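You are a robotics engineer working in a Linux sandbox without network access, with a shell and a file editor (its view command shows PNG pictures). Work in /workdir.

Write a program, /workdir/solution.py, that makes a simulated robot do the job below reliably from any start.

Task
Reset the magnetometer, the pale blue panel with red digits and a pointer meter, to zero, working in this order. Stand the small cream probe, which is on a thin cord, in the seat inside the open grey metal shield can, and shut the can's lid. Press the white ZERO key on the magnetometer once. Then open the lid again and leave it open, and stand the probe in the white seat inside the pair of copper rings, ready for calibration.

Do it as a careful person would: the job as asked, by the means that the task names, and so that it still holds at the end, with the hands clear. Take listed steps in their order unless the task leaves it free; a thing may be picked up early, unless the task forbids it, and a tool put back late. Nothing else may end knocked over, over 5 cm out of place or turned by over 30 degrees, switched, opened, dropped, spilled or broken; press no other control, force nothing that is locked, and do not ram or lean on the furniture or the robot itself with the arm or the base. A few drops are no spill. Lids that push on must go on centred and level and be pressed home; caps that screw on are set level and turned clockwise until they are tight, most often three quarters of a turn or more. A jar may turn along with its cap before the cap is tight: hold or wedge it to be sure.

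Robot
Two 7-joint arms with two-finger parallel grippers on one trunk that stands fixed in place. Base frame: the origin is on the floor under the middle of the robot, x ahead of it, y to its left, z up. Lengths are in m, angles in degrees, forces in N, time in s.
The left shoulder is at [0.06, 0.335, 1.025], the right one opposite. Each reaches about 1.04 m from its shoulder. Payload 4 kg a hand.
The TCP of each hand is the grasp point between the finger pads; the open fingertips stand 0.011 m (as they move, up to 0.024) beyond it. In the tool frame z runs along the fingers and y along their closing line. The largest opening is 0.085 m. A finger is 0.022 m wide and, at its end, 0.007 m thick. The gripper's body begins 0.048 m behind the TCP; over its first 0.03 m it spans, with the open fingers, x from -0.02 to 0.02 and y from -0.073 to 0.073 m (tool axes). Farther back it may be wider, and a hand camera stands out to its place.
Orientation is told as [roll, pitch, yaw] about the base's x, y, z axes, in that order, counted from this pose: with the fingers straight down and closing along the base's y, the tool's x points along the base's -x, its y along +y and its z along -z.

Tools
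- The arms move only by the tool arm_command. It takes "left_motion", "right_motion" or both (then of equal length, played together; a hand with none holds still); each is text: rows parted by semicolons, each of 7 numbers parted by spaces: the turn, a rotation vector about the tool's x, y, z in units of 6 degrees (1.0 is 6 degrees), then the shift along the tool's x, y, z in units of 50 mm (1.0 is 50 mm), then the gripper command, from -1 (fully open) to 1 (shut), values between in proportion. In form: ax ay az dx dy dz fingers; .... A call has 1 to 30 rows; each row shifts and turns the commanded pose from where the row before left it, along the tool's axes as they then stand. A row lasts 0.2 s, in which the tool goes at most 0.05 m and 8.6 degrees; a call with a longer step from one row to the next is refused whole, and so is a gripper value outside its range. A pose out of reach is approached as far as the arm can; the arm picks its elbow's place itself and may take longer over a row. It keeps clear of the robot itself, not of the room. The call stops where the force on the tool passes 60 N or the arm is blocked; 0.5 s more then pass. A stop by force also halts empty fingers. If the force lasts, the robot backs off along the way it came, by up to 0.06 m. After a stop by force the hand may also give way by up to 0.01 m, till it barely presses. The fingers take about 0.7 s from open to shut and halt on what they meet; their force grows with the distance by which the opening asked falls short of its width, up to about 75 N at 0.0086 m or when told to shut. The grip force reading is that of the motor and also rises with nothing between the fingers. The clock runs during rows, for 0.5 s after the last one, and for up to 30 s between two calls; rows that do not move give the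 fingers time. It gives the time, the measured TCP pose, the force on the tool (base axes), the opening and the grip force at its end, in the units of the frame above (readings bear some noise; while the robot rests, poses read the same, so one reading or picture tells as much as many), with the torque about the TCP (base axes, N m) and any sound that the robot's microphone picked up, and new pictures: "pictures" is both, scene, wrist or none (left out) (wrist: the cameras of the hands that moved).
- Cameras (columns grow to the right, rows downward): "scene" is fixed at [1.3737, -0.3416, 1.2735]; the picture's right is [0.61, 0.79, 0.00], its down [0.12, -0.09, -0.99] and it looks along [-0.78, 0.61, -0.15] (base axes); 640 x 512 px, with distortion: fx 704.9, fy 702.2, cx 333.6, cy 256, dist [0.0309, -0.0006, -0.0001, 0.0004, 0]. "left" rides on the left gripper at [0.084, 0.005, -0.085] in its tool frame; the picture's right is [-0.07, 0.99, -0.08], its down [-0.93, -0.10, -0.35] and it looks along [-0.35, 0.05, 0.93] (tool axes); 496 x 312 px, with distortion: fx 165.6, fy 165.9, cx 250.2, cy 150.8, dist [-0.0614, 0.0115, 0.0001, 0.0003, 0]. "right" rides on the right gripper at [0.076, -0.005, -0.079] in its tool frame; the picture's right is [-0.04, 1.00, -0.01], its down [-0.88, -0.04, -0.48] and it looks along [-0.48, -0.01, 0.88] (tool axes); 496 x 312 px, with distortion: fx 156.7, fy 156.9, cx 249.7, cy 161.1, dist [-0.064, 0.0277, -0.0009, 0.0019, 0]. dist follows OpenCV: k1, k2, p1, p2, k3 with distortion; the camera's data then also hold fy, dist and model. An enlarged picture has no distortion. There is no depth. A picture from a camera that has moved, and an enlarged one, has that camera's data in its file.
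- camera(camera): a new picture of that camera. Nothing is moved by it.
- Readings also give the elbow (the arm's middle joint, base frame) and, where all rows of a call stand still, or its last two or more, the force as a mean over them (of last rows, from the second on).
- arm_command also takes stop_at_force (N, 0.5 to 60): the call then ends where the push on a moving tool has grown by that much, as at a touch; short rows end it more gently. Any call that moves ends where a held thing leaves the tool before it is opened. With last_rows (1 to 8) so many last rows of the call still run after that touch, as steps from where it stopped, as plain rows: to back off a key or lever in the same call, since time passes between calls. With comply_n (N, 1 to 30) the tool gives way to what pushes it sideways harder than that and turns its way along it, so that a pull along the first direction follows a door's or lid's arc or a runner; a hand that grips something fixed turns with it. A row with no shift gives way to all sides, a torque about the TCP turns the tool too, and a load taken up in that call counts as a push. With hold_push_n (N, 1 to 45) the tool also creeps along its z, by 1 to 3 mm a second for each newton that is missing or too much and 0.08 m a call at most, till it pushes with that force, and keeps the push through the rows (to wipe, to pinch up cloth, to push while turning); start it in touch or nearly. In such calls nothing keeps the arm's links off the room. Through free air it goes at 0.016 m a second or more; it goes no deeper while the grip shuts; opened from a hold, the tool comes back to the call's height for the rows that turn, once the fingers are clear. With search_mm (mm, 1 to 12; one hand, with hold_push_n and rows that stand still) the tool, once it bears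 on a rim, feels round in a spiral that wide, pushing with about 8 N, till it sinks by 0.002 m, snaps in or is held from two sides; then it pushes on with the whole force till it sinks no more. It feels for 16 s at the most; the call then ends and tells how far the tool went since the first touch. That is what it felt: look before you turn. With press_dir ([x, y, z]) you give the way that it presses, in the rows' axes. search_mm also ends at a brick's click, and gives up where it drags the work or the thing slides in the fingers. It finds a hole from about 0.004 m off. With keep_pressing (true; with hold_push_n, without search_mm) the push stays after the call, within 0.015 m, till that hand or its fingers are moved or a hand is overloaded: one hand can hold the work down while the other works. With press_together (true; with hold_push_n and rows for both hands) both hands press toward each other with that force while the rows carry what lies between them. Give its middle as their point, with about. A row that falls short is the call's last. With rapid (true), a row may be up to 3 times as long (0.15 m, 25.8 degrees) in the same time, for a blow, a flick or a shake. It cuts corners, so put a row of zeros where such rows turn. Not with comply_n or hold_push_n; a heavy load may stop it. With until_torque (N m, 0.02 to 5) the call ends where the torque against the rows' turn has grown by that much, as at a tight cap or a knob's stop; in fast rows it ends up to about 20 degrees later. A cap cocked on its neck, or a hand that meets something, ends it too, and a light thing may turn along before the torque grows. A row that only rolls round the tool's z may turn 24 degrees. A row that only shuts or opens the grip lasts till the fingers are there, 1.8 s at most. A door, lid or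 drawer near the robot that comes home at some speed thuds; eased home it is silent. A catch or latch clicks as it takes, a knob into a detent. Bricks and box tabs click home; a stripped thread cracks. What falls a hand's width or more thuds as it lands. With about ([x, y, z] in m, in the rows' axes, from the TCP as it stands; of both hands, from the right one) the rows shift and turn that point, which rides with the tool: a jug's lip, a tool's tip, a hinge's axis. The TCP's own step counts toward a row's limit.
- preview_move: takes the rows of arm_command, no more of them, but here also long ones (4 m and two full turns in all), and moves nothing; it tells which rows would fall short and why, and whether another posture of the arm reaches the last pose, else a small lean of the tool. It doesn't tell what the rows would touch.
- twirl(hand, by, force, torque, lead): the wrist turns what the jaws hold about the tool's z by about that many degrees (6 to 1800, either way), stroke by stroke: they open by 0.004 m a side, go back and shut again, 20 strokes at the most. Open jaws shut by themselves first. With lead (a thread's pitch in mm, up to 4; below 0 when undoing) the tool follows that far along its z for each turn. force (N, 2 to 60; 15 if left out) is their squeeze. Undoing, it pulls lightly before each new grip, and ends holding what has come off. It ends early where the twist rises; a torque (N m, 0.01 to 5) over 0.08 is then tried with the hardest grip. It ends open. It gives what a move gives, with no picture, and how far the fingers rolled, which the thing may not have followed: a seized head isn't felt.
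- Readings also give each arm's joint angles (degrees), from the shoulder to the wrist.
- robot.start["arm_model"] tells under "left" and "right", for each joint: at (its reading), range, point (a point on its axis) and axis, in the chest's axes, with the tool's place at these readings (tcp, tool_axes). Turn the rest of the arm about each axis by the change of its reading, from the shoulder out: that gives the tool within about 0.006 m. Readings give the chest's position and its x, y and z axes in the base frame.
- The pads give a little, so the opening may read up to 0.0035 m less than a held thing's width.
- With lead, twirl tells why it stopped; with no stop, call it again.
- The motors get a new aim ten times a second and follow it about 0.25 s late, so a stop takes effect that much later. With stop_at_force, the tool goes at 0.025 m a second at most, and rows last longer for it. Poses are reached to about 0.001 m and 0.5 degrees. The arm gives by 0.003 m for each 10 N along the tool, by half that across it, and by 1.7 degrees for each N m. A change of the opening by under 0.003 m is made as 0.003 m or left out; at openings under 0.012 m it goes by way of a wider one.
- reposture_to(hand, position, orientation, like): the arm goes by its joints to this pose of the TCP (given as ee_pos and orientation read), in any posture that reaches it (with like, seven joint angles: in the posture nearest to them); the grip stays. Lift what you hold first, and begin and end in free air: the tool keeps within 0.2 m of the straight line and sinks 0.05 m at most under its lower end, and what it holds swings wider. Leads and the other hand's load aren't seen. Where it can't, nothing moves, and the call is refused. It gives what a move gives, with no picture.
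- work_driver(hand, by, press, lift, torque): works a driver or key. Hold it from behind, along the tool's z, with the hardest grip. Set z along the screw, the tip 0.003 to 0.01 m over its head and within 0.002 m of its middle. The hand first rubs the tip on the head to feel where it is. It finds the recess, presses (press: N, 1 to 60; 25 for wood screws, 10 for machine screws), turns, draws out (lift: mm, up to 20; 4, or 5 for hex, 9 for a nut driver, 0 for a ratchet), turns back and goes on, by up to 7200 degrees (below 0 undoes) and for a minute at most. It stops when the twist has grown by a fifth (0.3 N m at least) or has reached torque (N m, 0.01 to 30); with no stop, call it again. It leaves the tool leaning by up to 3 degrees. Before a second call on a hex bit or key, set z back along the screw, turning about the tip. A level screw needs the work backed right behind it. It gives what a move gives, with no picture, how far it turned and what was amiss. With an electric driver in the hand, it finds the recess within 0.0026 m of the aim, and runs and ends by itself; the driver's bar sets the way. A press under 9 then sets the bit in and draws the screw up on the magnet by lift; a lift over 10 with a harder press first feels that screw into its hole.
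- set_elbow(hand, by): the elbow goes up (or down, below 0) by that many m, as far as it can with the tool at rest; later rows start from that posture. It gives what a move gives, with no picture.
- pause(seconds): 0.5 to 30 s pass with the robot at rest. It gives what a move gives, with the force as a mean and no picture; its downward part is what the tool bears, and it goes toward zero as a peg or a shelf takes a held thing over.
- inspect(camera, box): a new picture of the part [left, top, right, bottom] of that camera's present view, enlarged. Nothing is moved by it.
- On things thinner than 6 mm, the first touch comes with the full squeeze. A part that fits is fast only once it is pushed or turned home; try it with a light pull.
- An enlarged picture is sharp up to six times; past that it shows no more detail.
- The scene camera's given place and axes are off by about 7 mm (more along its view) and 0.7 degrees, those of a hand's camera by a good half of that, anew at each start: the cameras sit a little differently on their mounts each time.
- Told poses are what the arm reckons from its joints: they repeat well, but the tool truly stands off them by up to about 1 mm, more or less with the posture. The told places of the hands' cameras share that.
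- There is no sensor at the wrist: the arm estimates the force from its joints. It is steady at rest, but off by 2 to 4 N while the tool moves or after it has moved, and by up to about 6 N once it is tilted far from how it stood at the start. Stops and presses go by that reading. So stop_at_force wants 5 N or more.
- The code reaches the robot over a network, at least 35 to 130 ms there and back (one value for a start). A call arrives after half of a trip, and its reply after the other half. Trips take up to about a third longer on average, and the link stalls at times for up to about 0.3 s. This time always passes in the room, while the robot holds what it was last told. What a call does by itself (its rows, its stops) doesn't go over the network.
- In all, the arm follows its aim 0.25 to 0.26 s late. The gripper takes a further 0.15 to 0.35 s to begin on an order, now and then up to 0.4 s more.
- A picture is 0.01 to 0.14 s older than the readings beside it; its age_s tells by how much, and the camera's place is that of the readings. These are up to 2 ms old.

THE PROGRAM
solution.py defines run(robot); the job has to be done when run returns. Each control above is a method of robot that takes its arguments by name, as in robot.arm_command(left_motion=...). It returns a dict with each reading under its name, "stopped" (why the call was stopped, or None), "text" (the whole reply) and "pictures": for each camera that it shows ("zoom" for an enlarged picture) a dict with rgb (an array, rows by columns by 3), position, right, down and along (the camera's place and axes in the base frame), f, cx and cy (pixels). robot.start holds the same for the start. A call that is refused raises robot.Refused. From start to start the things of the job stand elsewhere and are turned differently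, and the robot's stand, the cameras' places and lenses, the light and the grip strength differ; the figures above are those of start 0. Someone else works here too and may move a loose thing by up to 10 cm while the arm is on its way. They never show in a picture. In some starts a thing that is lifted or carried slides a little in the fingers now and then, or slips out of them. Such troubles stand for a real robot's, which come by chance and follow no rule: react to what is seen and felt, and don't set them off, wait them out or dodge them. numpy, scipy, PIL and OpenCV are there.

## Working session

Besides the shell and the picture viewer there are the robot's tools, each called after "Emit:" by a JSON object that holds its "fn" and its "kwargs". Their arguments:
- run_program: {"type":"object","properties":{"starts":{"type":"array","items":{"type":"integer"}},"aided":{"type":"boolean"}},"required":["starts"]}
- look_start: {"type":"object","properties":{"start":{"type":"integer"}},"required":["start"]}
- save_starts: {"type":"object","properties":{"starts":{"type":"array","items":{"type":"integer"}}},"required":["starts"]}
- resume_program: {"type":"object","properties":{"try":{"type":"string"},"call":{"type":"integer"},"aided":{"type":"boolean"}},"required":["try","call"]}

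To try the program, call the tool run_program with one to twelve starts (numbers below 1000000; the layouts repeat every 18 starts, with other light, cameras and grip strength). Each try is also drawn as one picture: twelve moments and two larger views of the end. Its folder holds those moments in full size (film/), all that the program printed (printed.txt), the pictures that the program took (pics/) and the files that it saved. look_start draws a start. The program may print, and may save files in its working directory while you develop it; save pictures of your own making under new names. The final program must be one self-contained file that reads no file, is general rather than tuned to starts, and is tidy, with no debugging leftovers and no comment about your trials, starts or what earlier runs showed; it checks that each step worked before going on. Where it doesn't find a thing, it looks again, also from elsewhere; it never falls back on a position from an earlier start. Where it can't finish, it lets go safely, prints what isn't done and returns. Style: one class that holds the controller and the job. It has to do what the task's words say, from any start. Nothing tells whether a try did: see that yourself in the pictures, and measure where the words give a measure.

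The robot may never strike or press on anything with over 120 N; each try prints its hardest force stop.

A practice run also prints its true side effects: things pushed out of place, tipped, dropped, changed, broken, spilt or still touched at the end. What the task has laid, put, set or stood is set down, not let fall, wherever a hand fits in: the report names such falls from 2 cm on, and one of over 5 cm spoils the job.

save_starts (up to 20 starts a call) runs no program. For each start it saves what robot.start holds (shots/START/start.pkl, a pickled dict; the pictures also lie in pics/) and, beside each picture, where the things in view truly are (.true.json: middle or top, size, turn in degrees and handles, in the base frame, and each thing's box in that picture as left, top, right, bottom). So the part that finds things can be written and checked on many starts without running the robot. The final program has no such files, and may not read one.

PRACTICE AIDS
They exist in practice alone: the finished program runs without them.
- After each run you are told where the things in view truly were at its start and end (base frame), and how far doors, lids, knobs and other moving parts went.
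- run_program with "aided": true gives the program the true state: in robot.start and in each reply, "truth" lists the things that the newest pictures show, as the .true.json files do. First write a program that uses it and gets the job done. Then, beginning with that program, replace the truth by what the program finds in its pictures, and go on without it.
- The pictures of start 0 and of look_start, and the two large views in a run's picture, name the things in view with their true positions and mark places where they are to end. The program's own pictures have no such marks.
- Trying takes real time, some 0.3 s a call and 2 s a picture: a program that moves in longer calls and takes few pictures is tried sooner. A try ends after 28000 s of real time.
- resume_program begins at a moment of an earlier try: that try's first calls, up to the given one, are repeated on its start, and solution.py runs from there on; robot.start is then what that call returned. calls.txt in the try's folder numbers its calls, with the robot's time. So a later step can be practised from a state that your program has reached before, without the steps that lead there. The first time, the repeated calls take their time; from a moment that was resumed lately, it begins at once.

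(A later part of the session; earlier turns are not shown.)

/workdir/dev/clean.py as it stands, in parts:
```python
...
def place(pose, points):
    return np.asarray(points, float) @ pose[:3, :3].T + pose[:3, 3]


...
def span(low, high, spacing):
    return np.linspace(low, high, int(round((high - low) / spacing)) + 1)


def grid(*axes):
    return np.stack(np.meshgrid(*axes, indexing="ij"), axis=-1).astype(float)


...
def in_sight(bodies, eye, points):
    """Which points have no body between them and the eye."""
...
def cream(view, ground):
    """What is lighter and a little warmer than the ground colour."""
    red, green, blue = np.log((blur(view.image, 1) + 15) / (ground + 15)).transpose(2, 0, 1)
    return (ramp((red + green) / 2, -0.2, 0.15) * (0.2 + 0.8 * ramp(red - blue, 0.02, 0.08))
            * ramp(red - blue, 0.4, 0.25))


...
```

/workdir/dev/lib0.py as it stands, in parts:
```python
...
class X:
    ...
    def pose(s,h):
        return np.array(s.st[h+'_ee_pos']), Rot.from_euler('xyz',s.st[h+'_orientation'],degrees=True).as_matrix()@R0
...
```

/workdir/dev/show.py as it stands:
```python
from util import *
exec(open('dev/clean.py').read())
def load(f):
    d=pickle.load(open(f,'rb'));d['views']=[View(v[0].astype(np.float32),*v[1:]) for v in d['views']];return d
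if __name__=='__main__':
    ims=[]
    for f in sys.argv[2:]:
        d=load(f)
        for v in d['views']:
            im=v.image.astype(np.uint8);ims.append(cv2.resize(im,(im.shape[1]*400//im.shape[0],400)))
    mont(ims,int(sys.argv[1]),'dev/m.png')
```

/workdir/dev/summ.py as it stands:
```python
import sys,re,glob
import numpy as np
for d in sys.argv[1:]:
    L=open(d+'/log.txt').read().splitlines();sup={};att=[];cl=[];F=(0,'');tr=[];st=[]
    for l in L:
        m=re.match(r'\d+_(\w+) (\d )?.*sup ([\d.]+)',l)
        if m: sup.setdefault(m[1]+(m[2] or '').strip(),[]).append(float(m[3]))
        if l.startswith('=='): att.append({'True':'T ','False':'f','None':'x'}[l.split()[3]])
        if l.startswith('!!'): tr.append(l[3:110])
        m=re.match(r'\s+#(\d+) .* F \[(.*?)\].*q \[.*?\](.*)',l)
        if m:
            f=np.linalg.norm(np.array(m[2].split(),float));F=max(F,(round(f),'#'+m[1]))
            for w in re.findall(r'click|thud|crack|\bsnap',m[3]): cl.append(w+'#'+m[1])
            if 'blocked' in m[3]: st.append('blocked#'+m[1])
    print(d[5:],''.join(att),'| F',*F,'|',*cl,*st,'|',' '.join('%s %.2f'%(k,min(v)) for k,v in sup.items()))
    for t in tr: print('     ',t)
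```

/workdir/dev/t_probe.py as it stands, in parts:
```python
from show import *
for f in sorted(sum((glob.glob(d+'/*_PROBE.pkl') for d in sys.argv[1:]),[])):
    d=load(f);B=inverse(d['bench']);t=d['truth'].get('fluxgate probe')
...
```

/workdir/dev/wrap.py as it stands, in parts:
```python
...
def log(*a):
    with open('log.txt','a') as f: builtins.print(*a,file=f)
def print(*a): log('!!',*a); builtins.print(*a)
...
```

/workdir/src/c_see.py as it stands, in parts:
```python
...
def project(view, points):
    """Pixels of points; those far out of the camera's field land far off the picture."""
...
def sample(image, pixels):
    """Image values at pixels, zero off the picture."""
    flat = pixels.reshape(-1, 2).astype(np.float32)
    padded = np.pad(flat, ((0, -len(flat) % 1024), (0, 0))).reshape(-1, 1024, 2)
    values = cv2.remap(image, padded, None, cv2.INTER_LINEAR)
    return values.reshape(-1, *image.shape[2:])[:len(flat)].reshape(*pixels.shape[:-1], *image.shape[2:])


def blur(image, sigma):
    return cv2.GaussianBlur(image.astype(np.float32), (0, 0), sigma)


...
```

Emit:
{"fn": "run_program", "kwargs": {"starts": [36,37,38,39,41,42,43,46,47,48,52,53], "aided": true}}

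```text
start 36: the program ran to its end; ended at 73 s after 40 calls; force stops 0; side effects: none; picture: runs/016_start36/film.png
truly, at the start (base frame, m): fluxgate probe middle [0.723, 0.449, 0.902], turned -40.0 degrees; shield can seat top [0.511, 0.522, 0.899], turned -40.0 degrees; shield can lid middle [0.571, 0.606, 0.999], turned to 111.7 degrees (shut 0.0, open 115.0); magnetometer zero key middle [0.615, 0.718, 0.969], slid to -0.0 (shut 0.0, open 0.002); calibration coil seat top [0.292, 0.665, 0.924], turned -40.0 degrees; radiation counter volts dial middle [0.564, 0.75, 1.19], turned to -75.0 degrees (shut -75.0, open 75.0); radiation counter count key middle [0.661, 0.679, 1.18], slid to -0.0 (shut 0.0, open 0.002); radiation counter power switch middle [0.483, 0.825, 1.18], turned to -7.0 degrees (shut -7.0, open 7.0); magnetometer coil dial middle [0.541, 0.769, 0.979], turned to -75.0 degrees (shut -75.0, open 75.0)
truly, at the end (base frame, m): fluxgate probe middle [0.723, 0.449, 0.902], turned -40.0 degrees; shield can seat top [0.511, 0.522, 0.899], turned -40.0 degrees; shield can lid middle [0.571, 0.606, 0.999], turned to 111.7 degrees (shut 0.0, open 115.0); magnetometer zero key middle [0.615, 0.718, 0.969], slid to -0.0 (shut 0.0, open 0.002); calibration coil seat top [0.292, 0.665, 0.924], turned -40.0 degrees; radiation counter count key middle [0.661, 0.679, 1.18], slid to -0.0 (shut 0.0, open 0.002); radiation counter volts dial middle [0.564, 0.75, 1.19], turned to -75.0 degrees (shut -75.0, open 75.0)
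truly, parts that move: shield can lid turns from 0 (shut) to 115 (open) degrees: 111.7 at the start, 111.7 to 111.7 on the way, 111.7 at the end; magnetometer zero key slides from 0 (shut) to 2 (open) mm: -0 at the start, -0 to -0 on the way, -0 at the end; radiation counter volts dial turns from -75 (shut) to 75 (open) degrees: -75 at the start, -75 to -75 on the way, -75 at the end; radiation counter count key slides from 0 (shut) to 2 (open) mm: -0 at the start, -0 to -0 on the way, -0 at the end; radiation counter power switch turns from -7 (shut) to 7 (open) degrees: -7 at the start, -7 to -7 on the way, -7 at the end; magnetometer coil dial turns from -75 (shut) to 75 (open) degrees: -75 at the start, -75 to -75 on the way, -75 at the end; magnetometer scale key slides from 0 (shut) to 2 (open) mm: -0 at the start, -0 to -0 on the way, -0 at the end; magnetometer power switch turns from -7 (shut) to 7 (open) degrees: 7 at the start, 7 to 7 on the way, 7 at the end
Not done: finding the magnetometer; seeing that the lid is open; standing the probe in the can; shutting the lid; pressing ZERO; opening the lid again; standing the probe between the rings; seeing that the lid has stayed open

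start 37: the program ran to its end; ended at 277 s after 167 calls; force stops 0; side effects: none; picture: runs/016_start37/film.png
truly, at the start (base frame, m): fluxgate probe middle [0.729, 0.433, 0.897], turned -42.0 degrees; shield can seat top [0.52, 0.515, 0.894], turned -42.0 degrees; shield can lid middle [0.581, 0.594, 0.999], turned to 106.0 degrees (shut 0.0, open 115.0); magnetometer zero key middle [0.632, 0.706, 0.964], slid to -0.0 (shut 0.0, open 0.002); calibration coil seat top [0.307, 0.667, 0.919], turned -42.0 degrees; radiation counter volts dial middle [0.582, 0.74, 1.185], turned to -75.0 degrees (shut -75.0, open 75.0); radiation counter count key middle [0.676, 0.666, 1.175], slid to -0.0 (shut 0.0, open 0.002); radiation counter power switch middle [0.504, 0.818, 1.175], turned to -7.0 degrees (shut -7.0, open 7.0)
truly, at the end (base frame, m): fluxgate probe middle [0.306, 0.665, 0.964], turned -43.0 degrees; shield can seat top [0.52, 0.515, 0.894], turned -42.0 degrees; shield can lid middle [0.582, 0.594, 0.997], turned to 107.4 degrees (shut 0.0, open 115.0); magnetometer zero key middle [0.632, 0.706, 0.964], slid to -0.0 (shut 0.0, open 0.002); calibration coil seat top [0.307, 0.667, 0.919], turned -42.0 degrees; probe cord middle [0.515, 0.551, 0.982]; radiation counter count key middle [0.676, 0.666, 1.175], slid to -0.0 (shut 0.0, open 0.002); radiation counter volts dial middle [0.582, 0.74, 1.185], turned to -75.0 degrees (shut -75.0, open 75.0)
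truly, parts that move: shield can lid turns from 0 (shut) to 115 (open) degrees: 106 at the start, 0 to 107.8 on the way, 107.4 at the end; magnetometer zero key slides from 0 (shut) to 2 (open) mm: -0 at the start, -0 to -0 on the way, -0 at the end; radiation counter volts dial turns from -75 (shut) to 75 (open) degrees: -75 at the start, -75 to -75 on the way, -75 at the end; radiation counter count key slides from 0 (shut) to 2 (open) mm: -0 at the start, -0 to -0 on the way, -0 at the end; radiation counter power switch turns from -7 (shut) to 7 (open) degrees: -7 at the start, -7 to -7 on the way, -7 at the end; magnetometer scale key slides from 0 (shut) to 2 (open) mm: -0 at the start, -0 to -0 on the way, -0 at the end; magnetometer coil dial turns from -75 (shut) to 75 (open) degrees: -75 at the start, -75 to -75 on the way, -75 at the end; magnetometer power switch turns from -7 (shut) to 7 (open) degrees: 7 at the start, 7 to 7 on the way, 7 at the end

start 38: the program ran to its end; ended at 846 s after 537 calls; force stops 0; side effects: none; picture: runs/016_start38/film.png
truly, at the start (base frame, m): fluxgate probe middle [0.777, 0.306, 0.903], turned -50.0 degrees; shield can seat top [0.581, 0.416, 0.9], turned -50.0 degrees; shield can lid middle [0.655, 0.487, 1.001], turned to 110.3 degrees (shut 0.0, open 115.0); magnetometer zero key middle [0.719, 0.589, 0.97], slid to -0.0 (shut 0.0, open 0.002); calibration coil seat top [0.392, 0.596, 0.925], turned -50.0 degrees; radiation counter power switch middle [0.608, 0.718, 1.182], turned to -7.0 degrees (shut -7.0, open 7.0); radiation counter volts dial middle [0.674, 0.63, 1.192], turned to -75.0 degrees (shut -75.0, open 75.0)
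truly, at the end (base frame, m): fluxgate probe middle [0.647, 0.236, 0.895], turned 129.0 degrees; shield can seat top [0.581, 0.416, 0.9], turned -50.0 degrees; shield can lid middle [0.654, 0.486, 1.003], turned to 108.5 degrees (shut 0.0, open 115.0); magnetometer zero key middle [0.719, 0.589, 0.97], slid to -0.0 (shut 0.0, open 0.002); calibration coil seat top [0.392, 0.596, 0.925], turned -50.0 degrees; probe cord middle [0.645, 0.405, 0.937]; radiation counter volts dial middle [0.674, 0.63, 1.192], turned to -75.0 degrees (shut -75.0, open 75.0); radiation counter count key middle [0.757, 0.543, 1.182], slid to -0.0 (shut 0.0, open 0.002); radiation counter power switch middle [0.608, 0.718, 1.182], turned to -7.0 degrees (shut -7.0, open 7.0); magnetometer coil dial middle [0.655, 0.653, 0.98], turned to -75.0 degrees (shut -75.0, open 75.0); magnetometer scale key middle [0.757, 0.543, 0.97], slid to -0.0 (shut 0.0, open 0.002)
truly, parts that move: shield can lid turns from 0 (shut) to 115 (open) degrees: 110.3 at the start, 0 to 110.8 on the way, 108.5 at the end; magnetometer zero key slides from 0 (shut) to 2 (open) mm: -0 at the start, -0 to -0 on the way, -0 at the end; radiation counter power switch turns from -7 (shut) to 7 (open) degrees: -7 at the start, -7 to -7 on the way, -7 at the end; radiation counter volts dial turns from -75 (shut) to 75 (open) degrees: -75 at the start, -75 to -75 on the way, -75 at the end; radiation counter count key slides from 0 (shut) to 2 (open) mm: -0 at the start, -0 to -0 on the way, -0 at the end; magnetometer coil dial turns from -75 (shut) to 75 (open) degrees: -75 at the start, -75 to -75 on the way, -75 at the end; magnetometer scale key slides from 0 (shut) to 2 (open) mm: -0 at the start, -0 to -0 on the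 way, -0 at the end; magnetometer power switch turns from -7 (shut) to 7 (open) degrees: 7 at the start, 7 to 7 on the way, 7 at the end
Trouble: the probe is not where it was expected
Trouble: no hand can take the probe as it lies
Trouble: the probe is not where it was expected
Trouble: the probe is not where it was expected
Trouble: no hand can take the probe as it lies
Trouble: the probe is not seen
Trouble: the probe does not go into the seat
Trouble: the probe does not go into the seat
Trouble: the probe is not where it was expected
Trouble: the probe is not where it was expected
Not done: standing the probe between the rings; seeing that the lid has stayed open

start 39: the program ran to its end; ended at 84 s after 45 calls; force stops 0; side effects: none; picture: runs/016_start39/film.png
truly, at the start (base frame, m): fluxgate probe middle [0.751, -0.324, 0.906], turned -96.0 degrees; shield can lid middle [0.796, -0.111, 1.003], turned to 111.3 degrees (shut 0.0, open 115.0); magnetometer zero key middle [0.913, -0.084, 0.973], slid to -0.0 (shut 0.0, open 0.002); calibration coil seat top [0.689, 0.154, 0.928], turned -96.0 degrees; lead castle lid middle [0.623, -0.583, 0.964], turned to -0.0 degrees (shut 0.0, open 105.0)
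truly, at the end (base frame, m): fluxgate probe middle [0.751, -0.324, 0.906], turned -96.0 degrees; shield can seat top [0.693, -0.107, 0.903], turned -96.0 degrees; shield can lid middle [0.796, -0.111, 1.003], turned to 111.3 degrees (shut 0.0, open 115.0); magnetometer zero key middle [0.913, -0.084, 0.973], slid to -0.0 (shut 0.0, open 0.002); calibration coil seat top [0.689, 0.154, 0.928], turned -96.0 degrees; lead castle lid middle [0.623, -0.583, 0.964], turned to -0.0 degrees (shut 0.0, open 105.0)
truly, parts that move: shield can lid turns from 0 (shut) to 115 (open) degrees: 111.3 at the start, 111.3 to 111.3 on the way, 111.3 at the end; magnetometer zero key slides from 0 (shut) to 2 (open) mm: -0 at the start, -0 to -0 on the way, -0 at the end; lead castle lid turns from 0 (shut) to 105 (open) degrees: -0 at the start, -0 to -0 on the way, -0 at the end; radiation counter count key slides from 0 (shut) to 2 (open) mm: -0 at the start, -0 to -0 on the way, -0 at the end; radiation counter volts dial turns from -75 (shut) to 75 (open) degrees: -75 at the start, -75 to -75 on the way, -75 at the end; magnetometer scale key slides from 0 (shut) to 2 (open) mm: -0 at the start, -0 to -0 on the way, -0 at the end; magnetometer coil dial turns from -75 (shut) to 75 (open) degrees: -75 at the start, -75 to -75 on the way, -75 at the end; radiation counter power switch turns from -7 (shut) to 7 (open) degrees: -7 at the start, -7 to -7 on the way, -7 at the end
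Not done: finding the magnetometer; seeing that the lid is open; standing the probe in the can; shutting the lid; pressing ZERO; opening the lid again; standing the probe between the rings; seeing that the lid has stayed open

start 41: the program ran to its end; ended at 329 s after 191 calls; force stops 0; side effects: none; picture: runs/016_start41/film.png
truly, at the start (base frame, m): fluxgate probe middle [0.804, -0.231, 0.899], turned -91.0 degrees; shield can lid middle [0.826, -0.014, 1.001], turned to 106.2 degrees (shut 0.0, open 115.0); magnetometer zero key middle [0.944, 0.022, 0.966], slid to -0.0 (shut 0.0, open 0.002); calibration coil seat top [0.699, 0.24, 0.921], turned -91.0 degrees; lead absorber middle [0.591, -0.72, 0.892], turned 126.0 degrees; alloy absorber middle [0.623, -0.697, 0.892], turned 126.0 degrees
truly, at the end (base frame, m): fluxgate probe middle [0.699, 0.24, 0.966], turned -92.0 degrees; shield can seat top [0.727, -0.021, 0.896], turned -91.0 degrees; shield can lid middle [0.828, -0.014, 0.999], turned to 108.2 degrees (shut 0.0, open 115.0); magnetometer zero key middle [0.944, 0.022, 0.966], slid to -0.0 (shut 0.0, open 0.002); calibration coil seat top [0.699, 0.24, 0.921], turned -91.0 degrees; lead castle lid middle [0.7, -0.5, 0.958], turned to -0.0 degrees (shut 0.0, open 105.0)
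truly, parts that move: shield can lid turns from 0 (shut) to 115 (open) degrees: 106.2 at the start, -0 to 108.4 on the way, 108.2 at the end; magnetometer zero key slides from 0 (shut) to 2 (open) mm: -0 at the start, -0 to -0 on the way, -0 at the end; lead castle lid turns from 0 (shut) to 105 (open) degrees: -0 at the start, -0 to -0 on the way, -0 at the end; radiation counter count key slides from 0 (shut) to 2 (open) mm: -0 at the start, -0 to -0 on the way, -0 at the end; radiation counter volts dial turns from -75 (shut) to 75 (open) degrees: -75 at the start, -75 to -75 on the way, -75 at the end; magnetometer scale key slides from 0 (shut) to 2 (open) mm: -0 at the start, -0 to -0 on the way, -0 at the end; magnetometer coil dial turns from -75 (shut) to 75 (open) degrees: -75 at the start, -75 to -75 on the way, -75 at the end; magnetometer power switch turns from -7 (shut) to 7 (open) degrees: 7 at the start, 7 to 7 on the way, 7 at the end

start 42: the program ran to its end; ended at 287 s after 171 calls; force stops 0; side effects: none; picture: runs/016_start42/film.png
truly, at the start (base frame, m): fluxgate probe middle [0.815, -0.2, 0.903], turned -87.0 degrees; shield can lid middle [0.829, 0.019, 0.997], turned to 115.0 degrees (shut 0.0, open 115.0); magnetometer zero key middle [0.938, 0.062, 0.97], slid to -0.0 (shut 0.0, open 0.002); calibration coil seat top [0.68, 0.264, 0.925], turned -87.0 degrees
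truly, at the end (base frame, m): fluxgate probe middle [0.679, 0.262, 0.97], turned -89.0 degrees; shield can seat top [0.724, 0.006, 0.9], turned -87.0 degrees; shield can lid middle [0.824, 0.018, 1.004], turned to 106.7 degrees (shut 0.0, open 115.0); magnetometer zero key middle [0.938, 0.062, 0.97], slid to -0.0 (shut 0.0, open 0.002); calibration coil seat top [0.68, 0.264, 0.925], turned -87.0 degrees; lead castle lid middle [0.729, -0.475, 0.962], turned to -0.0 degrees (shut 0.0, open 105.0)
truly, parts that move: shield can lid turns from 0 (shut) to 115 (open) degrees: 115 at the start, -0 to 115 on the way, 106.7 at the end; magnetometer zero key slides from 0 (shut) to 2 (open) mm: -0 at the start, -0 to -0 on the way, -0 at the end; lead castle lid turns from 0 (shut) to 105 (open) degrees: -0 at the start, -0 to -0 on the way, -0 at the end; radiation counter count key slides from 0 (shut) to 2 (open) mm: -0 at the start, -0 to -0 on the way, -0 at the end; radiation counter volts dial turns from -75 (shut) to 75 (open) degrees: -75 at the start, -75 to -75 on the way, -75 at the end; magnetometer scale key slides from 0 (shut) to 2 (open) mm: -0 at the start, -0 to -0 on the way, -0 at the end; magnetometer coil dial turns from -75 (shut) to 75 (open) degrees: -75 at the start, -75 to -75 on the way, -75 at the end; radiation counter power switch turns from -7 (shut) to 7 (open) degrees: -7 at the start, -7 to -7 on the way, -7 at the end

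start 43: the program ran to its end; ended at 83 s after 45 calls; force stops 0; side effects: none; picture: runs/016_start43/film.png
truly, at the start (base frame, m): fluxgate probe middle [0.75, -0.341, 0.901], turned -94.0 degrees; shield can lid middle [0.786, -0.125, 0.998], turned to 111.0 degrees (shut 0.0, open 115.0); magnetometer zero key middle [0.902, -0.095, 0.968], slid to -0.0 (shut 0.0, open 0.002); calibration coil seat top [0.669, 0.135, 0.923], turned -94.0 degrees
truly, at the end (base frame, m): fluxgate probe middle [0.75, -0.341, 0.901], turned -94.0 degrees; shield can seat top [0.683, -0.126, 0.898], turned -94.0 degrees; shield can lid middle [0.786, -0.125, 0.998], turned to 111.0 degrees (shut 0.0, open 115.0); magnetometer zero key middle [0.902, -0.095, 0.968], slid to -0.0 (shut 0.0, open 0.002); calibration coil seat top [0.669, 0.135, 0.923], turned -94.0 degrees; lead castle lid middle [0.632, -0.604, 0.959], turned to -0.0 degrees (shut 0.0, open 105.0)
truly, parts that move: shield can lid turns from 0 (shut) to 115 (open) degrees: 111 at the start, 111 to 111 on the way, 111 at the end; magnetometer zero key slides from 0 (shut) to 2 (open) mm: -0 at the start, -0 to -0 on the way, -0 at the end; lead castle lid turns from 0 (shut) to 105 (open) degrees: -0 at the start, -0 to -0 on the way, -0 at the end; radiation counter count key slides from 0 (shut) to 2 (open) mm: -0 at the start, -0 to -0 on the way, -0 at the end; radiation counter volts dial turns from -75 (shut) to 75 (open) degrees: -75 at the start, -75 to -75 on the way, -75 at the end; magnetometer scale key slides from 0 (shut) to 2 (open) mm: -0 at the start, -0 to -0 on the way, -0 at the end; magnetometer coil dial turns from -75 (shut) to 75 (open) degrees: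 -75 at the start, -75 to -75 on the way, -75 at the end; radiation counter power switch turns from -7 (shut) to 7 (open) degrees: -7 at the start, -7 to -7 on the way, -7 at the end
Not done: finding the magnetometer; seeing that the lid is open; standing the probe in the can; shutting the lid; pressing ZERO; opening the lid again; standing the probe between the rings; seeing that the lid has stayed open

start 46: the program ran to its end; ended at 334 s after 190 calls; force stops 0; side effects: none; picture: runs/016_start46/film.png
truly, at the start (base frame, m): fluxgate probe middle [0.813, -0.159, 0.903], turned -83.0 degrees; shield can lid middle [0.808, 0.06, 1.003], turned to 107.8 degrees (shut 0.0, open 115.0); magnetometer zero key middle [0.918, 0.111, 0.97], slid to -0.0 (shut 0.0, open 0.002); calibration coil seat top [0.648, 0.295, 0.925], turned -83.0 degrees
truly, at the end (base frame, m): fluxgate probe middle [0.647, 0.294, 0.97], turned -85.0 degrees; shield can seat top [0.708, 0.04, 0.9], turned -83.0 degrees; shield can lid middle [0.807, 0.06, 1.003], turned to 107.4 degrees (shut 0.0, open 115.0); magnetometer zero key middle [0.918, 0.111, 0.97], slid to -0.0 (shut 0.0, open 0.002); calibration coil seat top [0.648, 0.295, 0.925], turned -83.0 degrees; lead castle lid middle [0.745, -0.439, 0.961], turned to -0.0 degrees (shut 0.0, open 105.0); probe cord middle [0.729, 0.071, 0.988]
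truly, parts that move: shield can lid turns from 0 (shut) to 115 (open) degrees: 107.8 at the start, -0 to 108.5 on the way, 107.4 at the end; magnetometer zero key slides from 0 (shut) to 2 (open) mm: -0 at the start, -0 to -0 on the way, -0 at the end; lead castle lid turns from 0 (shut) to 105 (open) degrees: -0 at the start, -0 to -0 on the way, -0 at the end; radiation counter count key slides from 0 (shut) to 2 (open) mm: -0 at the start, -0 to -0 on the way, -0 at the end; radiation counter volts dial turns from -75 (shut) to 75 (open) degrees: -75 at the start, -75 to -75 on the way, -75 at the end; magnetometer scale key slides from 0 (shut) to 2 (open) mm: -0 at the start, -0 to -0 on the way, -0 at the end; magnetometer coil dial turns from -75 (shut) to 75 (open) degrees: -75 at the start, -75 to -75 on the way, -75 at the end; radiation counter power switch turns from -7 (shut) to 7 (open) degrees: -7 at the start, -7 to -7 on the way, -7 at the end
Trouble: no hand can take the probe as it lies

start 47: the program ran to its end; ended at 286 s after 170 calls; force stops 0; side effects: none; picture: runs/016_start47/film.png
truly, at the start (base frame, m): fluxgate probe middle [0.79, -0.24, 0.909], turned -87.0 degrees; shield can lid middle [0.798, -0.022, 1.01], turned to 106.8 degrees (shut 0.0, open 115.0); magnetometer zero key middle [0.912, 0.022, 0.976], slid to -0.0 (shut 0.0, open 0.002); calibration coil seat top [0.653, 0.222, 0.931], turned -87.0 degrees; alloy absorber middle [0.624, -0.704, 0.902], turned 178.0 degrees
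truly, at the end (base frame, m): fluxgate probe middle [0.653, 0.221, 0.976], turned -89.0 degrees; shield can seat top [0.698, -0.035, 0.906], turned -87.0 degrees; shield can lid middle [0.801, -0.022, 1.006], turned to 111.1 degrees (shut 0.0, open 115.0); magnetometer zero key middle [0.912, 0.022, 0.976], slid to -0.0 (shut 0.0, open 0.002); calibration coil seat top [0.653, 0.222, 0.931], turned -87.0 degrees; lead castle lid middle [0.705, -0.516, 0.968], turned to -0.0 degrees (shut 0.0, open 105.0)
truly, parts that move: shield can lid turns from 0 (shut) to 115 (open) degrees: 106.8 at the start, -0 to 111.3 on the way, 111.1 at the end; magnetometer zero key slides from 0 (shut) to 2 (open) mm: -0 at the start, -0 to -0 on the way, -0 at the end; lead castle lid turns from 0 (shut) to 105 (open) degrees: -0 at the start, -0 to -0 on the way, -0 at the end; radiation counter count key slides from 0 (shut) to 2 (open) mm: -0 at the start, -0 to -0 on the way, -0 at the end; radiation counter volts dial turns from -75 (shut) to 75 (open) degrees: -75 at the start, -75 to -75 on the way, -75 at the end; magnetometer scale key slides from 0 (shut) to 2 (open) mm: -0 at the start, -0 to -0 on the way, -0 at the end; magnetometer coil dial turns from -75 (shut) to 75 (open) degrees: -75 at the start, -75 to -75 on the way, -75 at the end; radiation counter power switch turns from -7 (shut) to 7 (open) degrees: -7 at the start, -7 to -7 on the way, -7 at the end

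start 48: the program ran to its end; ended at 408 s after 281 calls; force stops 0; side effects: none; picture: runs/016_start48/film.png
truly, at the start (base frame, m): fluxgate probe middle [0.71, 0.463, 0.906], turned -39.0 degrees; shield can seat top [0.497, 0.534, 0.903], turned -39.0 degrees; shield can lid middle [0.553, 0.614, 1.011], turned to 102.7 degrees (shut 0.0, open 115.0); magnetometer zero key middle [0.6, 0.73, 0.973], slid to -0.0 (shut 0.0, open 0.002); calibration coil seat top [0.277, 0.676, 0.928], turned -39.0 degrees; radiation counter volts dial middle [0.548, 0.762, 1.194], turned to -75.0 degrees (shut -75.0, open 75.0); radiation counter count key middle [0.646, 0.692, 1.184], slid to -0.0 (shut 0.0, open 0.002); radiation counter power switch middle [0.467, 0.836, 1.185], turned to -7.0 degrees (shut -7.0, open 7.0)
truly, at the end (base frame, m): fluxgate probe middle [0.279, 0.676, 0.973], turned 46.0 degrees; shield can seat top [0.497, 0.534, 0.903], turned -39.0 degrees; shield can lid middle [0.555, 0.617, 1.007], turned to 107.7 degrees (shut 0.0, open 115.0); magnetometer zero key middle [0.6, 0.73, 0.973], slid to -0.0 (shut 0.0, open 0.002); calibration coil seat top [0.277, 0.676, 0.928], turned -39.0 degrees; probe cord middle [0.504, 0.638, 0.944]; radiation counter count key middle [0.646, 0.692, 1.184], slid to -0.0 (shut 0.0, open 0.002); radiation counter volts dial middle [0.548, 0.762, 1.194], turned to -75.0 degrees (shut -75.0, open 75.0)
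truly, parts that move: shield can lid turns from 0 (shut) to 115 (open) degrees: 102.7 at the start, -0 to 107.9 on the way, 107.7 at the end; magnetometer zero key slides from 0 (shut) to 2 (open) mm: -0 at the start, -0 to -0 on the way, -0 at the end; radiation counter volts dial turns from -75 (shut) to 75 (open) degrees: -75 at the start, -75 to -75 on the way, -75 at the end; radiation counter count key slides from 0 (shut) to 2 (open) mm: -0 at the start, -0 to -0 on the way, -0 at the end; radiation counter power switch turns from -7 (shut) to 7 (open) degrees: -7 at the start, -7 to -7 on the way, -7 at the end; magnetometer scale key slides from 0 (shut) to 2 (open) mm: -0 at the start, -0 to -0 on the way, -0 at the end; magnetometer coil dial turns from -75 (shut) to 75 (open) degrees: -75 at the start, -75 to -75 on the way, -75 at the end; magnetometer power switch turns from -7 (shut) to 7 (open) degrees: 7 at the start, 7 to 7 on the way, 7 at the end
Trouble: the probe does not go into the seat

start 52: the program ran to its end; ended at 708 s after 478 calls; force stops 0; side effects: none; picture: runs/016_start52/film.png
truly, at the start (base frame, m): fluxgate probe middle [0.682, 0.46, 0.897], turned -38.0 degrees; shield can seat top [0.467, 0.527, 0.894], turned -38.0 degrees; shield can lid middle [0.527, 0.614, 0.991], turned to 115.0 degrees (shut 0.0, open 115.0); magnetometer zero key middle [0.566, 0.725, 0.964], slid to -0.0 (shut 0.0, open 0.002); calibration coil seat top [0.244, 0.664, 0.919], turned -38.0 degrees
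truly, at the end (base frame, m): fluxgate probe middle [0.245, 0.662, 0.964], turned -39.0 degrees; shield can seat top [0.467, 0.527, 0.894], turned -38.0 degrees; shield can lid middle [0.524, 0.611, 0.997], turned to 108.6 degrees (shut 0.0, open 115.0); magnetometer zero key middle [0.566, 0.725, 0.964], slid to -0.0 (shut 0.0, open 0.002); probe cord middle [0.454, 0.56, 0.982]; radiation counter count key middle [0.613, 0.688, 1.175], slid to -0.0 (shut 0.0, open 0.002); radiation counter volts dial middle [0.514, 0.756, 1.185], turned to -75.0 degrees (shut -75.0, open 75.0)
truly, parts that move: shield can lid turns from 0 (shut) to 115 (open) degrees: 115 at the start, -0 to 115 on the way, 108.6 at the end; magnetometer zero key slides from 0 (shut) to 2 (open) mm: -0 at the start, -0 to -0 on the way, -0 at the end; radiation counter count key slides from 0 (shut) to 2 (open) mm: -0 at the start, -0 to -0 on the way, -0 at the end; radiation counter volts dial turns from -75 (shut) to 75 (open) degrees: -75 at the start, -75 to -75 on the way, -75 at the end; magnetometer scale key slides from 0 (shut) to 2 (open) mm: -0 at the start, -0 to -0 on the way, -0 at the end; magnetometer coil dial turns from -75 (shut) to 75 (open) degrees: -75 at the start, -75 to -75 on the way, -75 at the end; radiation counter power switch turns from -7 (shut) to 7 (open) degrees: -7 at the start, -7 to -7 on the way, -7 at the end; magnetometer power switch turns from -7 (shut) to 7 (open) degrees: 7 at the start, 7 to 7 on the way, 7 at the end
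Trouble: the probe is not where it was expected
Trouble: the probe is not where it was expected
Trouble: the probe does not go into the seat
Trouble: the probe is not where it was expected
Trouble: the probe does not go into the seat
Trouble: the probe is not where it was expected

start 53: the program ran to its end; ended at 285 s after 176 calls; force stops 0; side effects: none; picture: runs/016_start53/film.png
truly, at the start (base frame, m): fluxgate probe middle [0.44, -0.699, 0.909], turned -132.0 degrees; shield can seat top [0.522, -0.489, 0.906], turned -132.0 degrees; shield can lid middle [0.599, -0.549, 1.013], turned to 103.2 degrees (shut 0.0, open 115.0); magnetometer zero key middle [0.713, -0.602, 0.976], slid to -0.0 (shut 0.0, open 0.002); calibration coil seat top [0.674, -0.276, 0.931], turned -132.0 degrees; radiation counter count key middle [0.673, -0.646, 1.187], slid to -0.0 (shut 0.0, open 0.002)
truly, at the end (base frame, m): fluxgate probe middle [0.673, -0.277, 0.976], turned -135.0 degrees; shield can seat top [0.522, -0.489, 0.906], turned -132.0 degrees; shield can lid middle [0.602, -0.552, 1.009], turned to 108.0 degrees (shut 0.0, open 115.0); magnetometer zero key middle [0.713, -0.602, 0.976], slid to -0.0 (shut 0.0, open 0.002); calibration coil seat top [0.674, -0.276, 0.931], turned -132.0 degrees; probe cord middle [0.559, -0.485, 0.993]; radiation counter volts dial middle [0.747, -0.552, 1.197], turned to -75.0 degrees (shut -75.0, open 75.0); radiation counter count key middle [0.673, -0.646, 1.187], slid to -0.0 (shut 0.0, open 0.002); radiation counter power switch middle [0.825, -0.474, 1.187], turned to -7.0 degrees (shut -7.0, open 7.0); magnetometer coil dial middle [0.768, -0.529, 0.986], turned to -75.0 degrees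 (shut -75.0, open 75.0); magnetometer scale key middle [0.673, -0.646, 0.976], slid to -0.0 (shut 0.0, open 0.002)
truly, parts that move: shield can lid turns from 0 (shut) to 115 (open) degrees: 103.2 at the start, -0 to 108.4 on the way, 108 at the end; magnetometer zero key slides from 0 (shut) to 2 (open) mm: -0 at the start, -0 to -0 on the way, -0 at the end; radiation counter count key slides from 0 (shut) to 2 (open) mm: -0 at the start, -0 to -0 on the way, -0 at the end; radiation counter volts dial turns from -75 (shut) to 75 (open) degrees: -75 at the start, -75 to -75 on the way, -75 at the end; radiation counter power switch turns from -7 (shut) to 7 (open) degrees: -7 at the start, -7 to -7 on the way, -7 at the end; magnetometer coil dial turns from -75 (shut) to 75 (open) degrees: -75 at the start, -75 to -75 on the way, -75 at the end; magnetometer scale key slides from 0 (shut) to 2 (open) mm: -0 at the start, -0 to -0 on the way, -0 at the end; magnetometer power switch turns from -7 (shut) to 7 (open) degrees: 7 at the start, 7 to 7 on the way, 7 at the end
```

```bash
cd /workdir; python3 dev/summ.py runs/016_*
```

```text
016_start36 T fffx | F 3 #33 | | pads1 0.95 COIL2 0.73 CAN2 0.68 LID 0.73 CAN1 0.75
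      Not done: finding the magnetometer; seeing that the lid is open; standing the probe in the can; shutting th
016_start37 T T T T fT T fT T T x | F 19 #85 | click#86 click#104 | pads1 0.94 COIL2 0.63 CAN2 0.65 LID 0.75 CAN1 0.76 find 0.66 PROBE2 0.83 KEYS2 0.83 COIL1 0.83
016_start38 T T T T fT T fT xxxxxxxxxxx | F 7 #82 | click#82 click#100 | pads1 0.97 COIL2 0.63 CAN2 0.77 LID 0.61 CAN1 0.78 find 0.40 PROBE2 0.40 KEYS2 0.91 COIL1 0.67
      Trouble: the probe is not where it was expected
      Trouble: no hand can take the probe as it lies
      Trouble: the probe is not where it was expected
      Trouble: the probe is not where it was expected
      Trouble: no hand can take the probe as it lies
      Trouble: the probe is not seen
      Trouble: the probe does not go into the seat
      Trouble: the probe does not go into the seat
      Trouble: the probe is not where it was expected
      Trouble: the probe is not where it was expected
      Not done: standing the probe between the rings; seeing that the lid has stayed open
016_start39 T fffx | F 4 #10 | | pads1 0.94 COIL2 0.78 CAN2 0.57 LID 0.46 CAN1 0.72
      Not done: finding the magnetometer; seeing that the lid is open; standing the probe in the can; shutting th
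016_start41 T T T T fT T fT T T x | F 27 #100 | click#100 click#120 | pads1 0.96 COIL2 0.76 CAN2 0.67 LID 0.68 CAN1 0.75 find 0.71 PROBE2 0.74 KEYS2 0.91 COIL1 0.74
016_start42 T T T T fT T fT T T x | F 13 #88 | click#88 click#108 | pads1 0.97 COIL2 0.76 CAN2 0.77 LID 0.69 CAN1 0.79 find 0.68 PROBE2 0.78 KEYS2 0.92 COIL1 0.82
016_start43 T fffx | F 3 #30 | | pads1 0.95 COIL2 0.75 CAN2 0.70 LID 0.73 CAN1 0.85
      Not done: finding the magnetometer; seeing that the lid is open; standing the probe in the can; shutting th
016_start46 T T T xT fT T fT T T x | F 22 #109 | click#109 click#127 | pads1 0.96 COIL2 0.74 CAN2 0.75 LID 0.67 CAN1 0.86 find 0.63 PROBE2 0.83 KEYS2 0.93 COIL1 0.74
      Trouble: no hand can take the probe as it lies
016_start47 T T T T fT T fT T T x | F 15 #87 | click#87 click#105 | pads1 0.95 COIL2 0.73 CAN2 0.69 LID 0.69 CAN1 0.79 find 0.61 PROBE2 0.88 KEYS2 0.84 COIL1 0.81
016_start48 T T T T fT T fT xT T x | F 31 #84 | click#84 click#102 | pads1 0.96 COIL2 0.70 CAN2 0.70 LID 0.71 CAN1 0.79 find 0.72 PROBE2 0.45 KEYS2 0.86 COIL1 0.85
      Trouble: the probe does not go into the seat
016_start52 T T T T fT T fT xxxxxxT T x | F 16 #83 | click#83 click#101 | pads1 0.95 COIL2 0.72 CAN2 0.67 LID 0.69 CAN1 0.77 find 0.28 PROBE2 0.63 KEYS2 0.88 COIL1 0.73
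      Trouble: the probe is not where it was expected
      Trouble: the probe is not where it was expected
      Trouble: the probe does not go into the seat
      Trouble: the probe is not where it was expected
      Trouble: the probe does not go into the seat
      Trouble: the probe is not where it was expected
016_start53 T fT T T fT T fT T T x | F 13 #95 | click#95 click#113 | pads1 0.96 COIL2 0.65 CAN2 0.70 LID 0.67 CAN1 0.72 find 0.68 PROBE2 0.77 KEYS2 0.79 COIL1 0.86
```

```bash
cd /workdir && for s in 38 48 52; do echo "--- $s"; awk '/^plan/{n++} n>=2' runs/016_start$s/log.txt | head -19 | sed 's/q \[[^]]*\]//; s/(left hand): the force on the tool changed by as much as was asked;/stop/' | cut -c1-200; done
```

```text
--- 38
plan ('left', 'quarter', 0.0, 'tcp', array([  0. , -13.6, 101.6]), 'tilt', 30.0, 'cost 0.42', '[-258.4  -32.3   24.3] [-0.  -0.   0.2]') cpu 3.7
   #135 t225 l [-198.9 -116.6  161.6] F [0 2 0] w85.1    108.5
   #137 t228 l [-306.6 -117.8  160.9] F [ 0 -1  0] w85.1    108.5
138_COIL 2 [-258.7  -31.7   25. ] [-0.  -0.   0.3] sup 0.80 moved [-0.4  0.6  0.7]
139_COIL 1 [-258.8  -32.    24.5] [-0.  -0.   0.3] sup 0.73 moved [-0.1 -0.3 -0.5]
   #140 t230 l [-306.4 -117.8  161.3] F [ 0 -1  0] w44.0    108.5
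   #141 t234 l [  2.5 -34.7 136.9] F [0 0 0] w44.0    108.5
143_PROBE 2 [ 1.1 -1.7 -0. ] [-0.1 -0.   0.1] sup 0.92 moved [ 0.2 -0.   0.1] centre [ 1.1 -1.5 45. ] true centre [ 0.5 -0.4 45. ] tilt 0
!! Trouble: the probe is not where it was expected
   #144 t236 l [  2.  -34.8 137.6] F [ 1  0 -1] w44.0    108.5
   #145 t237 l [  2.5 -55.  172.3] F [1 1 0] w44.0    108.5
== attempt 0 None t 236.8
   #146 t239 l [ -71.  -134.5  219.4] F [1 1 0] w44.0    108.5
   #147 t240 l [ -70.7 -134.   219.3] F [1 0 0] w85.1    108.5
   #149 t243 l [  80.4 -132.7  219. ] F [-1  0  0] w85.1    108.5
   #151 t245 l [ 229.6 -132.2  218.5] F [1 0 0] w85.1    108.5
   #154 t248 l [  70.1 -136.9  215.7] F [ 0 -1  1] w85.1    108.5
   #156 t250 l [ -56.1 -139.8  214.1] F [1 0 0] w85.1    108.5
158_find [ 1.9 -2.  20.6] [-0.5 -0.5  0.4] sup 0.63 centre [ 1.5 -1.6 65.6] true centre [ 0.5 -0.4 45. ] tilt 0 cpu 9.4
--- 48
plan ('left', 'quarter', 0.0, 'tcp', array([  0. , -13.6, 101.6]), 'tilt', 30.0, 'cost 0.42', '[-258.6  -33.9   26. ] [-0.  -0.  -0.3]') cpu 4.1
   #137 t224 l [-205.1 -140.   168.5] F [ 2  0 -1] w85.2    107.7
   #139 t226 l [-311.  -121.7  160.7] F [ 2  0 -2] w85.2    107.7
140_COIL 2 [-259.1  -32.3   24.5] [-0.  -0.  -0.2] sup 0.78 moved [-0.4  1.6 -1.5]
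141_COIL 1 [-255.9  -31.7   24.5] [-0.  -0.  -0.2] sup 0.87 moved [ 3.1  0.6 -0. ]
   #142 t228 l [-310.9 -121.7  160.6] F [ 2  0 -2] w44.4    107.7
   #143 t233 l [  1.1 -34.6 135.7] F [ 2 -1  0] w44.4    107.7
145_PROBE 2 [-0.5 -1.9 -0.4] [-0.6  0.4  0.3] sup 0.93 moved [-0.1 -0.8  0.2] centre [-0.2 -1.5 44.6] true centre [ 0.9  0.8 45. ] tilt 0
   #146 t236 l [ -0.7 -14.6 101.8] F [ 1 -2  0] w44.4    107.7
   #147 t237 l [ -0.7 -14.3 102.1] F [ 1 -2  0] w28.0    107.7
   #148 t238 l [ -0.9 -14.4 142.1] F [ 1  0 -4] w28.0    107.7
   #149 t244 l [-258.1  -47.9  170.4] F [0 0 0] w28.0    107.7
151_PROBE 2 [-257.9  -36.8   63.1] [-2.  -0.   0.3] sup 0.80 moved [ 0.3 -2.5 -5.8] centre [-257.9  -35.2  108. ] true centre [-258.3  -33.4  109. ] tilt 2
   #152 t246 l [-260.   -45.1  162.3] F [2 0 0] w28.0    107.7
   #153 t247 l [-258.8  -46.2  148.4] F [1 1 0] w28.0    107.7
   #154 t249 l [-258.2  -46.4  134.8] F [ 2 -2  1] w28.0  row 6 stop   107.7
   #155 t250 l [-259.5  -46.3  168.7] F [ 0 -1 -3] w28.0    107.7
157_PROBE 2 [-259.3  -33.4   58.1] [-0.3  0.  -0.2] sup 0.78 moved [ 0.2 -0.5 -8.9] centre [-259.3  -33.2  103.1] true centre [-258.8  -31.3  104. ] tilt 1
   #158 t252 l [-259.4  -46.3  161.4] F [ 2 -1  0] w28.0    107.7
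--- 52
plan ('left', 'quarter', 0.0, 'tcp', array([  0. , -13.6, 101.6]), 'tilt', 30.0, 'cost 0.42', '[-259.7  -28.6   25.2] [ 0.  -0.   0.1]') cpu 3.8
   #136 t225 l [-201.9  -85.8  178.1] F [0 2 1] w84.8    108.6
   #138 t228 l [-307.7 -119.6  157.9] F [2 3 1] w84.8    108.6
139_COIL 2 [-261.2  -29.4   25. ] [ 0.  -0.   0.8] sup 0.78 moved [-1.4 -0.8 -0.2]
140_COIL 1 [-262.9  -29.5   23.5] [ 0.  -0.   0.8] sup 0.79 moved [-1.8 -0.  -1.5]
   #141 t230 l [-308.  -120.1  157.9] F [2 4 1] w44.6    108.6
   #142 t235 l [ -1.1 -32.7 136.6] F [1 3 1] w44.6    108.6
144_PROBE 2 [0.1 2.2 1. ] [ 0.5 -0.6  1.5] sup 0.96 moved [0.  1.3 0.4] centre [-0.3  1.8 46. ] true centre [ 0.7  0.7 45. ] tilt 0
!! Trouble: the probe is not where it was expected
   #145 t236 l [ -1.1 -32.5 136.5] F [1 2 1] w44.6    108.6
   #146 t237 l [ -0.9 -52.2 172.2] F [1 4 0] w44.6    108.6
== attempt 0 None t 237.2
   #147 t239 l [-73.2 -61.  253.4] F [1 2 0] w44.6    108.6
   #148 t241 l [-73.7 -61.  253.2] F [2 2 1] w84.8    108.6
   #150 t243 l [  78.  -134.8  213.3] F [0 5 1] w84.8    108.6
   #152 t246 l [ 227.  -132.3  215.4] F [-1  3  1] w84.8    108.6
   #155 t248 l [  75.  -138.6  209.2] F [1 4 1] w84.8    108.6
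   #157 t251 l [ -50.8 -140.3  208.5] F [1 4 1] w84.8    108.6
159_find [0.8 2.  1.1] [ 0.5 -0.6  1.2] sup 0.86 centre [ 0.4  1.6 46.1] true centre [ 0.7  0.7 45. ] tilt 0 cpu 9.2
```

```bash
cd /workdir && cat > dev/t_cream.py <<'E'
from show import *
for r in sys.argv[1:]:
    out=[]
    for f in sorted(glob.glob(r+'/*_PROBE.pkl'))[:6]:
        d=load(f);v=d['views'][0];s=d['views'][1];row=[]
        for v,g in ((v,d['grounds'][d['hand']]),(s,d['grounds']['scene'])):
            core=place(d['pose'],grid([0],[0],span(.005,.085,.005)).reshape(-1,3));px=project(v,core[in_sight(v.blockers,v.pose[:3,3],core)])
            if not len(px): row.append('--');continue
            c=np.log((sample(blur(v.image,1),px)+15)/(g+15));k=np.percentile(sample(cream(v,g),px),80)
            row.append('%.2f(%.2f,%.2f)'%(k,np.percentile(c[:,:2].mean(1),80),np.median(c[:,0]-c[:,2])))
        out.append(f[-13:-10]+' '+row[0])
    print(r[9:],' | '.join(out))
E
python3 dev/t_cream.py runs/016_start{37,38,41,42,46,47,48,52,53} runs/015_*; python3 dev/show.py 4 runs/016_start38/143_PROBE.pkl runs/016_start52/144_PROBE.pkl runs/016_start48/151_PROBE.pkl runs/016_start48/157_PROBE.pkl; python3 -c "
from PIL import Image
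i=Image.open('/workdir/dev/m.png');i.resize((i.width*6//10,i.height*6//10)).save('/workdir/dev/m.png')"
```

```text
start37 053 1.00(0.40,0.21) | 059 0.72(0.05,0.22) | 066 1.00(0.39,0.21) | 147 0.87(0.10,0.20) | 153 0.00(-0.31,0.20) | 160 0.51(-0.02,0.21)
start38 051 1.00(0.18,0.13) | 057 0.51(-0.02,0.15) | 064 1.00(0.22,0.14) | 143 0.00(-0.25,0.17) | 181 0.00(-0.23,0.17) | 205 0.23(-0.12,0.17)
start41 056 1.00(0.41,0.12) | 062 0.75(0.06,0.15) | 067 0.62(0.02,0.15) | 073 0.69(0.04,0.15) | 080 1.00(0.50,0.13) | 171 1.00(0.36,0.09)
start42 056 1.00(0.21,0.10) | 062 0.01(-0.20,0.13) | 069 1.00(0.23,0.10) | 151 1.00(0.16,0.21) | 157 0.08(-0.17,0.24) | 164 0.68(0.04,0.23)
start46 070 1.00(0.21,0.10) | 076 0.10(-0.17,0.12) | 083 1.00(0.25,0.10) | 170 1.00(0.29,0.22) | 176 0.49(-0.03,0.24) | 183 1.00(0.29,0.23)
start47 056 1.00(0.30,0.17) | 062 0.14(-0.15,0.22) | 069 1.00(0.24,0.20) | 150 1.00(0.38,0.12) | 156 1.00(0.21,0.12) | 163 1.00(0.38,0.12)
start48 051 1.00(0.31,0.18) | 057 0.43(-0.05,0.19) | 064 1.00(0.36,0.19) | 145 0.67(0.03,0.21) | 151 0.00(-0.43,0.19) | 157 0.00(-0.44,0.19)
start52 051 0.79(0.08,0.16) | 057 0.00(-0.50,0.17) | 064 0.63(0.02,0.17) | 144 0.00(-0.29,0.16) | 168 0.00(-0.25,0.16) | 192 0.26(-0.11,0.17)
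start53 059 0.70(0.05,0.10) | 065 0.13(-0.15,0.11) | 070 0.04(-0.19,0.11) | 077 0.83(0.09,0.10) | 156 1.00(0.35,0.08) | 162 0.50(0.08,0.06)
start17 051 1.00(0.35,0.13) | 057 1.00(0.41,0.14) | 064 1.00(0.37,0.14) | 145 1.00(0.24,0.15) | 151 0.65(0.03,0.13) | 158 1.00(0.21,0.15)
start6 056 0.28(0.20,0.03) | 062 0.48(0.27,0.04) | 067 0.32(-0.07,0.07) | 072 0.18(-0.13,0.07) | 078 0.00(-0.22,0.06) | 083 0.11(-0.15,0.07)
start9 066 1.00(0.18,0.18) | 072 0.00(-0.26,0.21) | 079 1.00(0.25,0.19) | 169 1.00(0.26,0.08) | 175 0.95(0.15,0.08) | 182 1.00(0.17,0.08)
```

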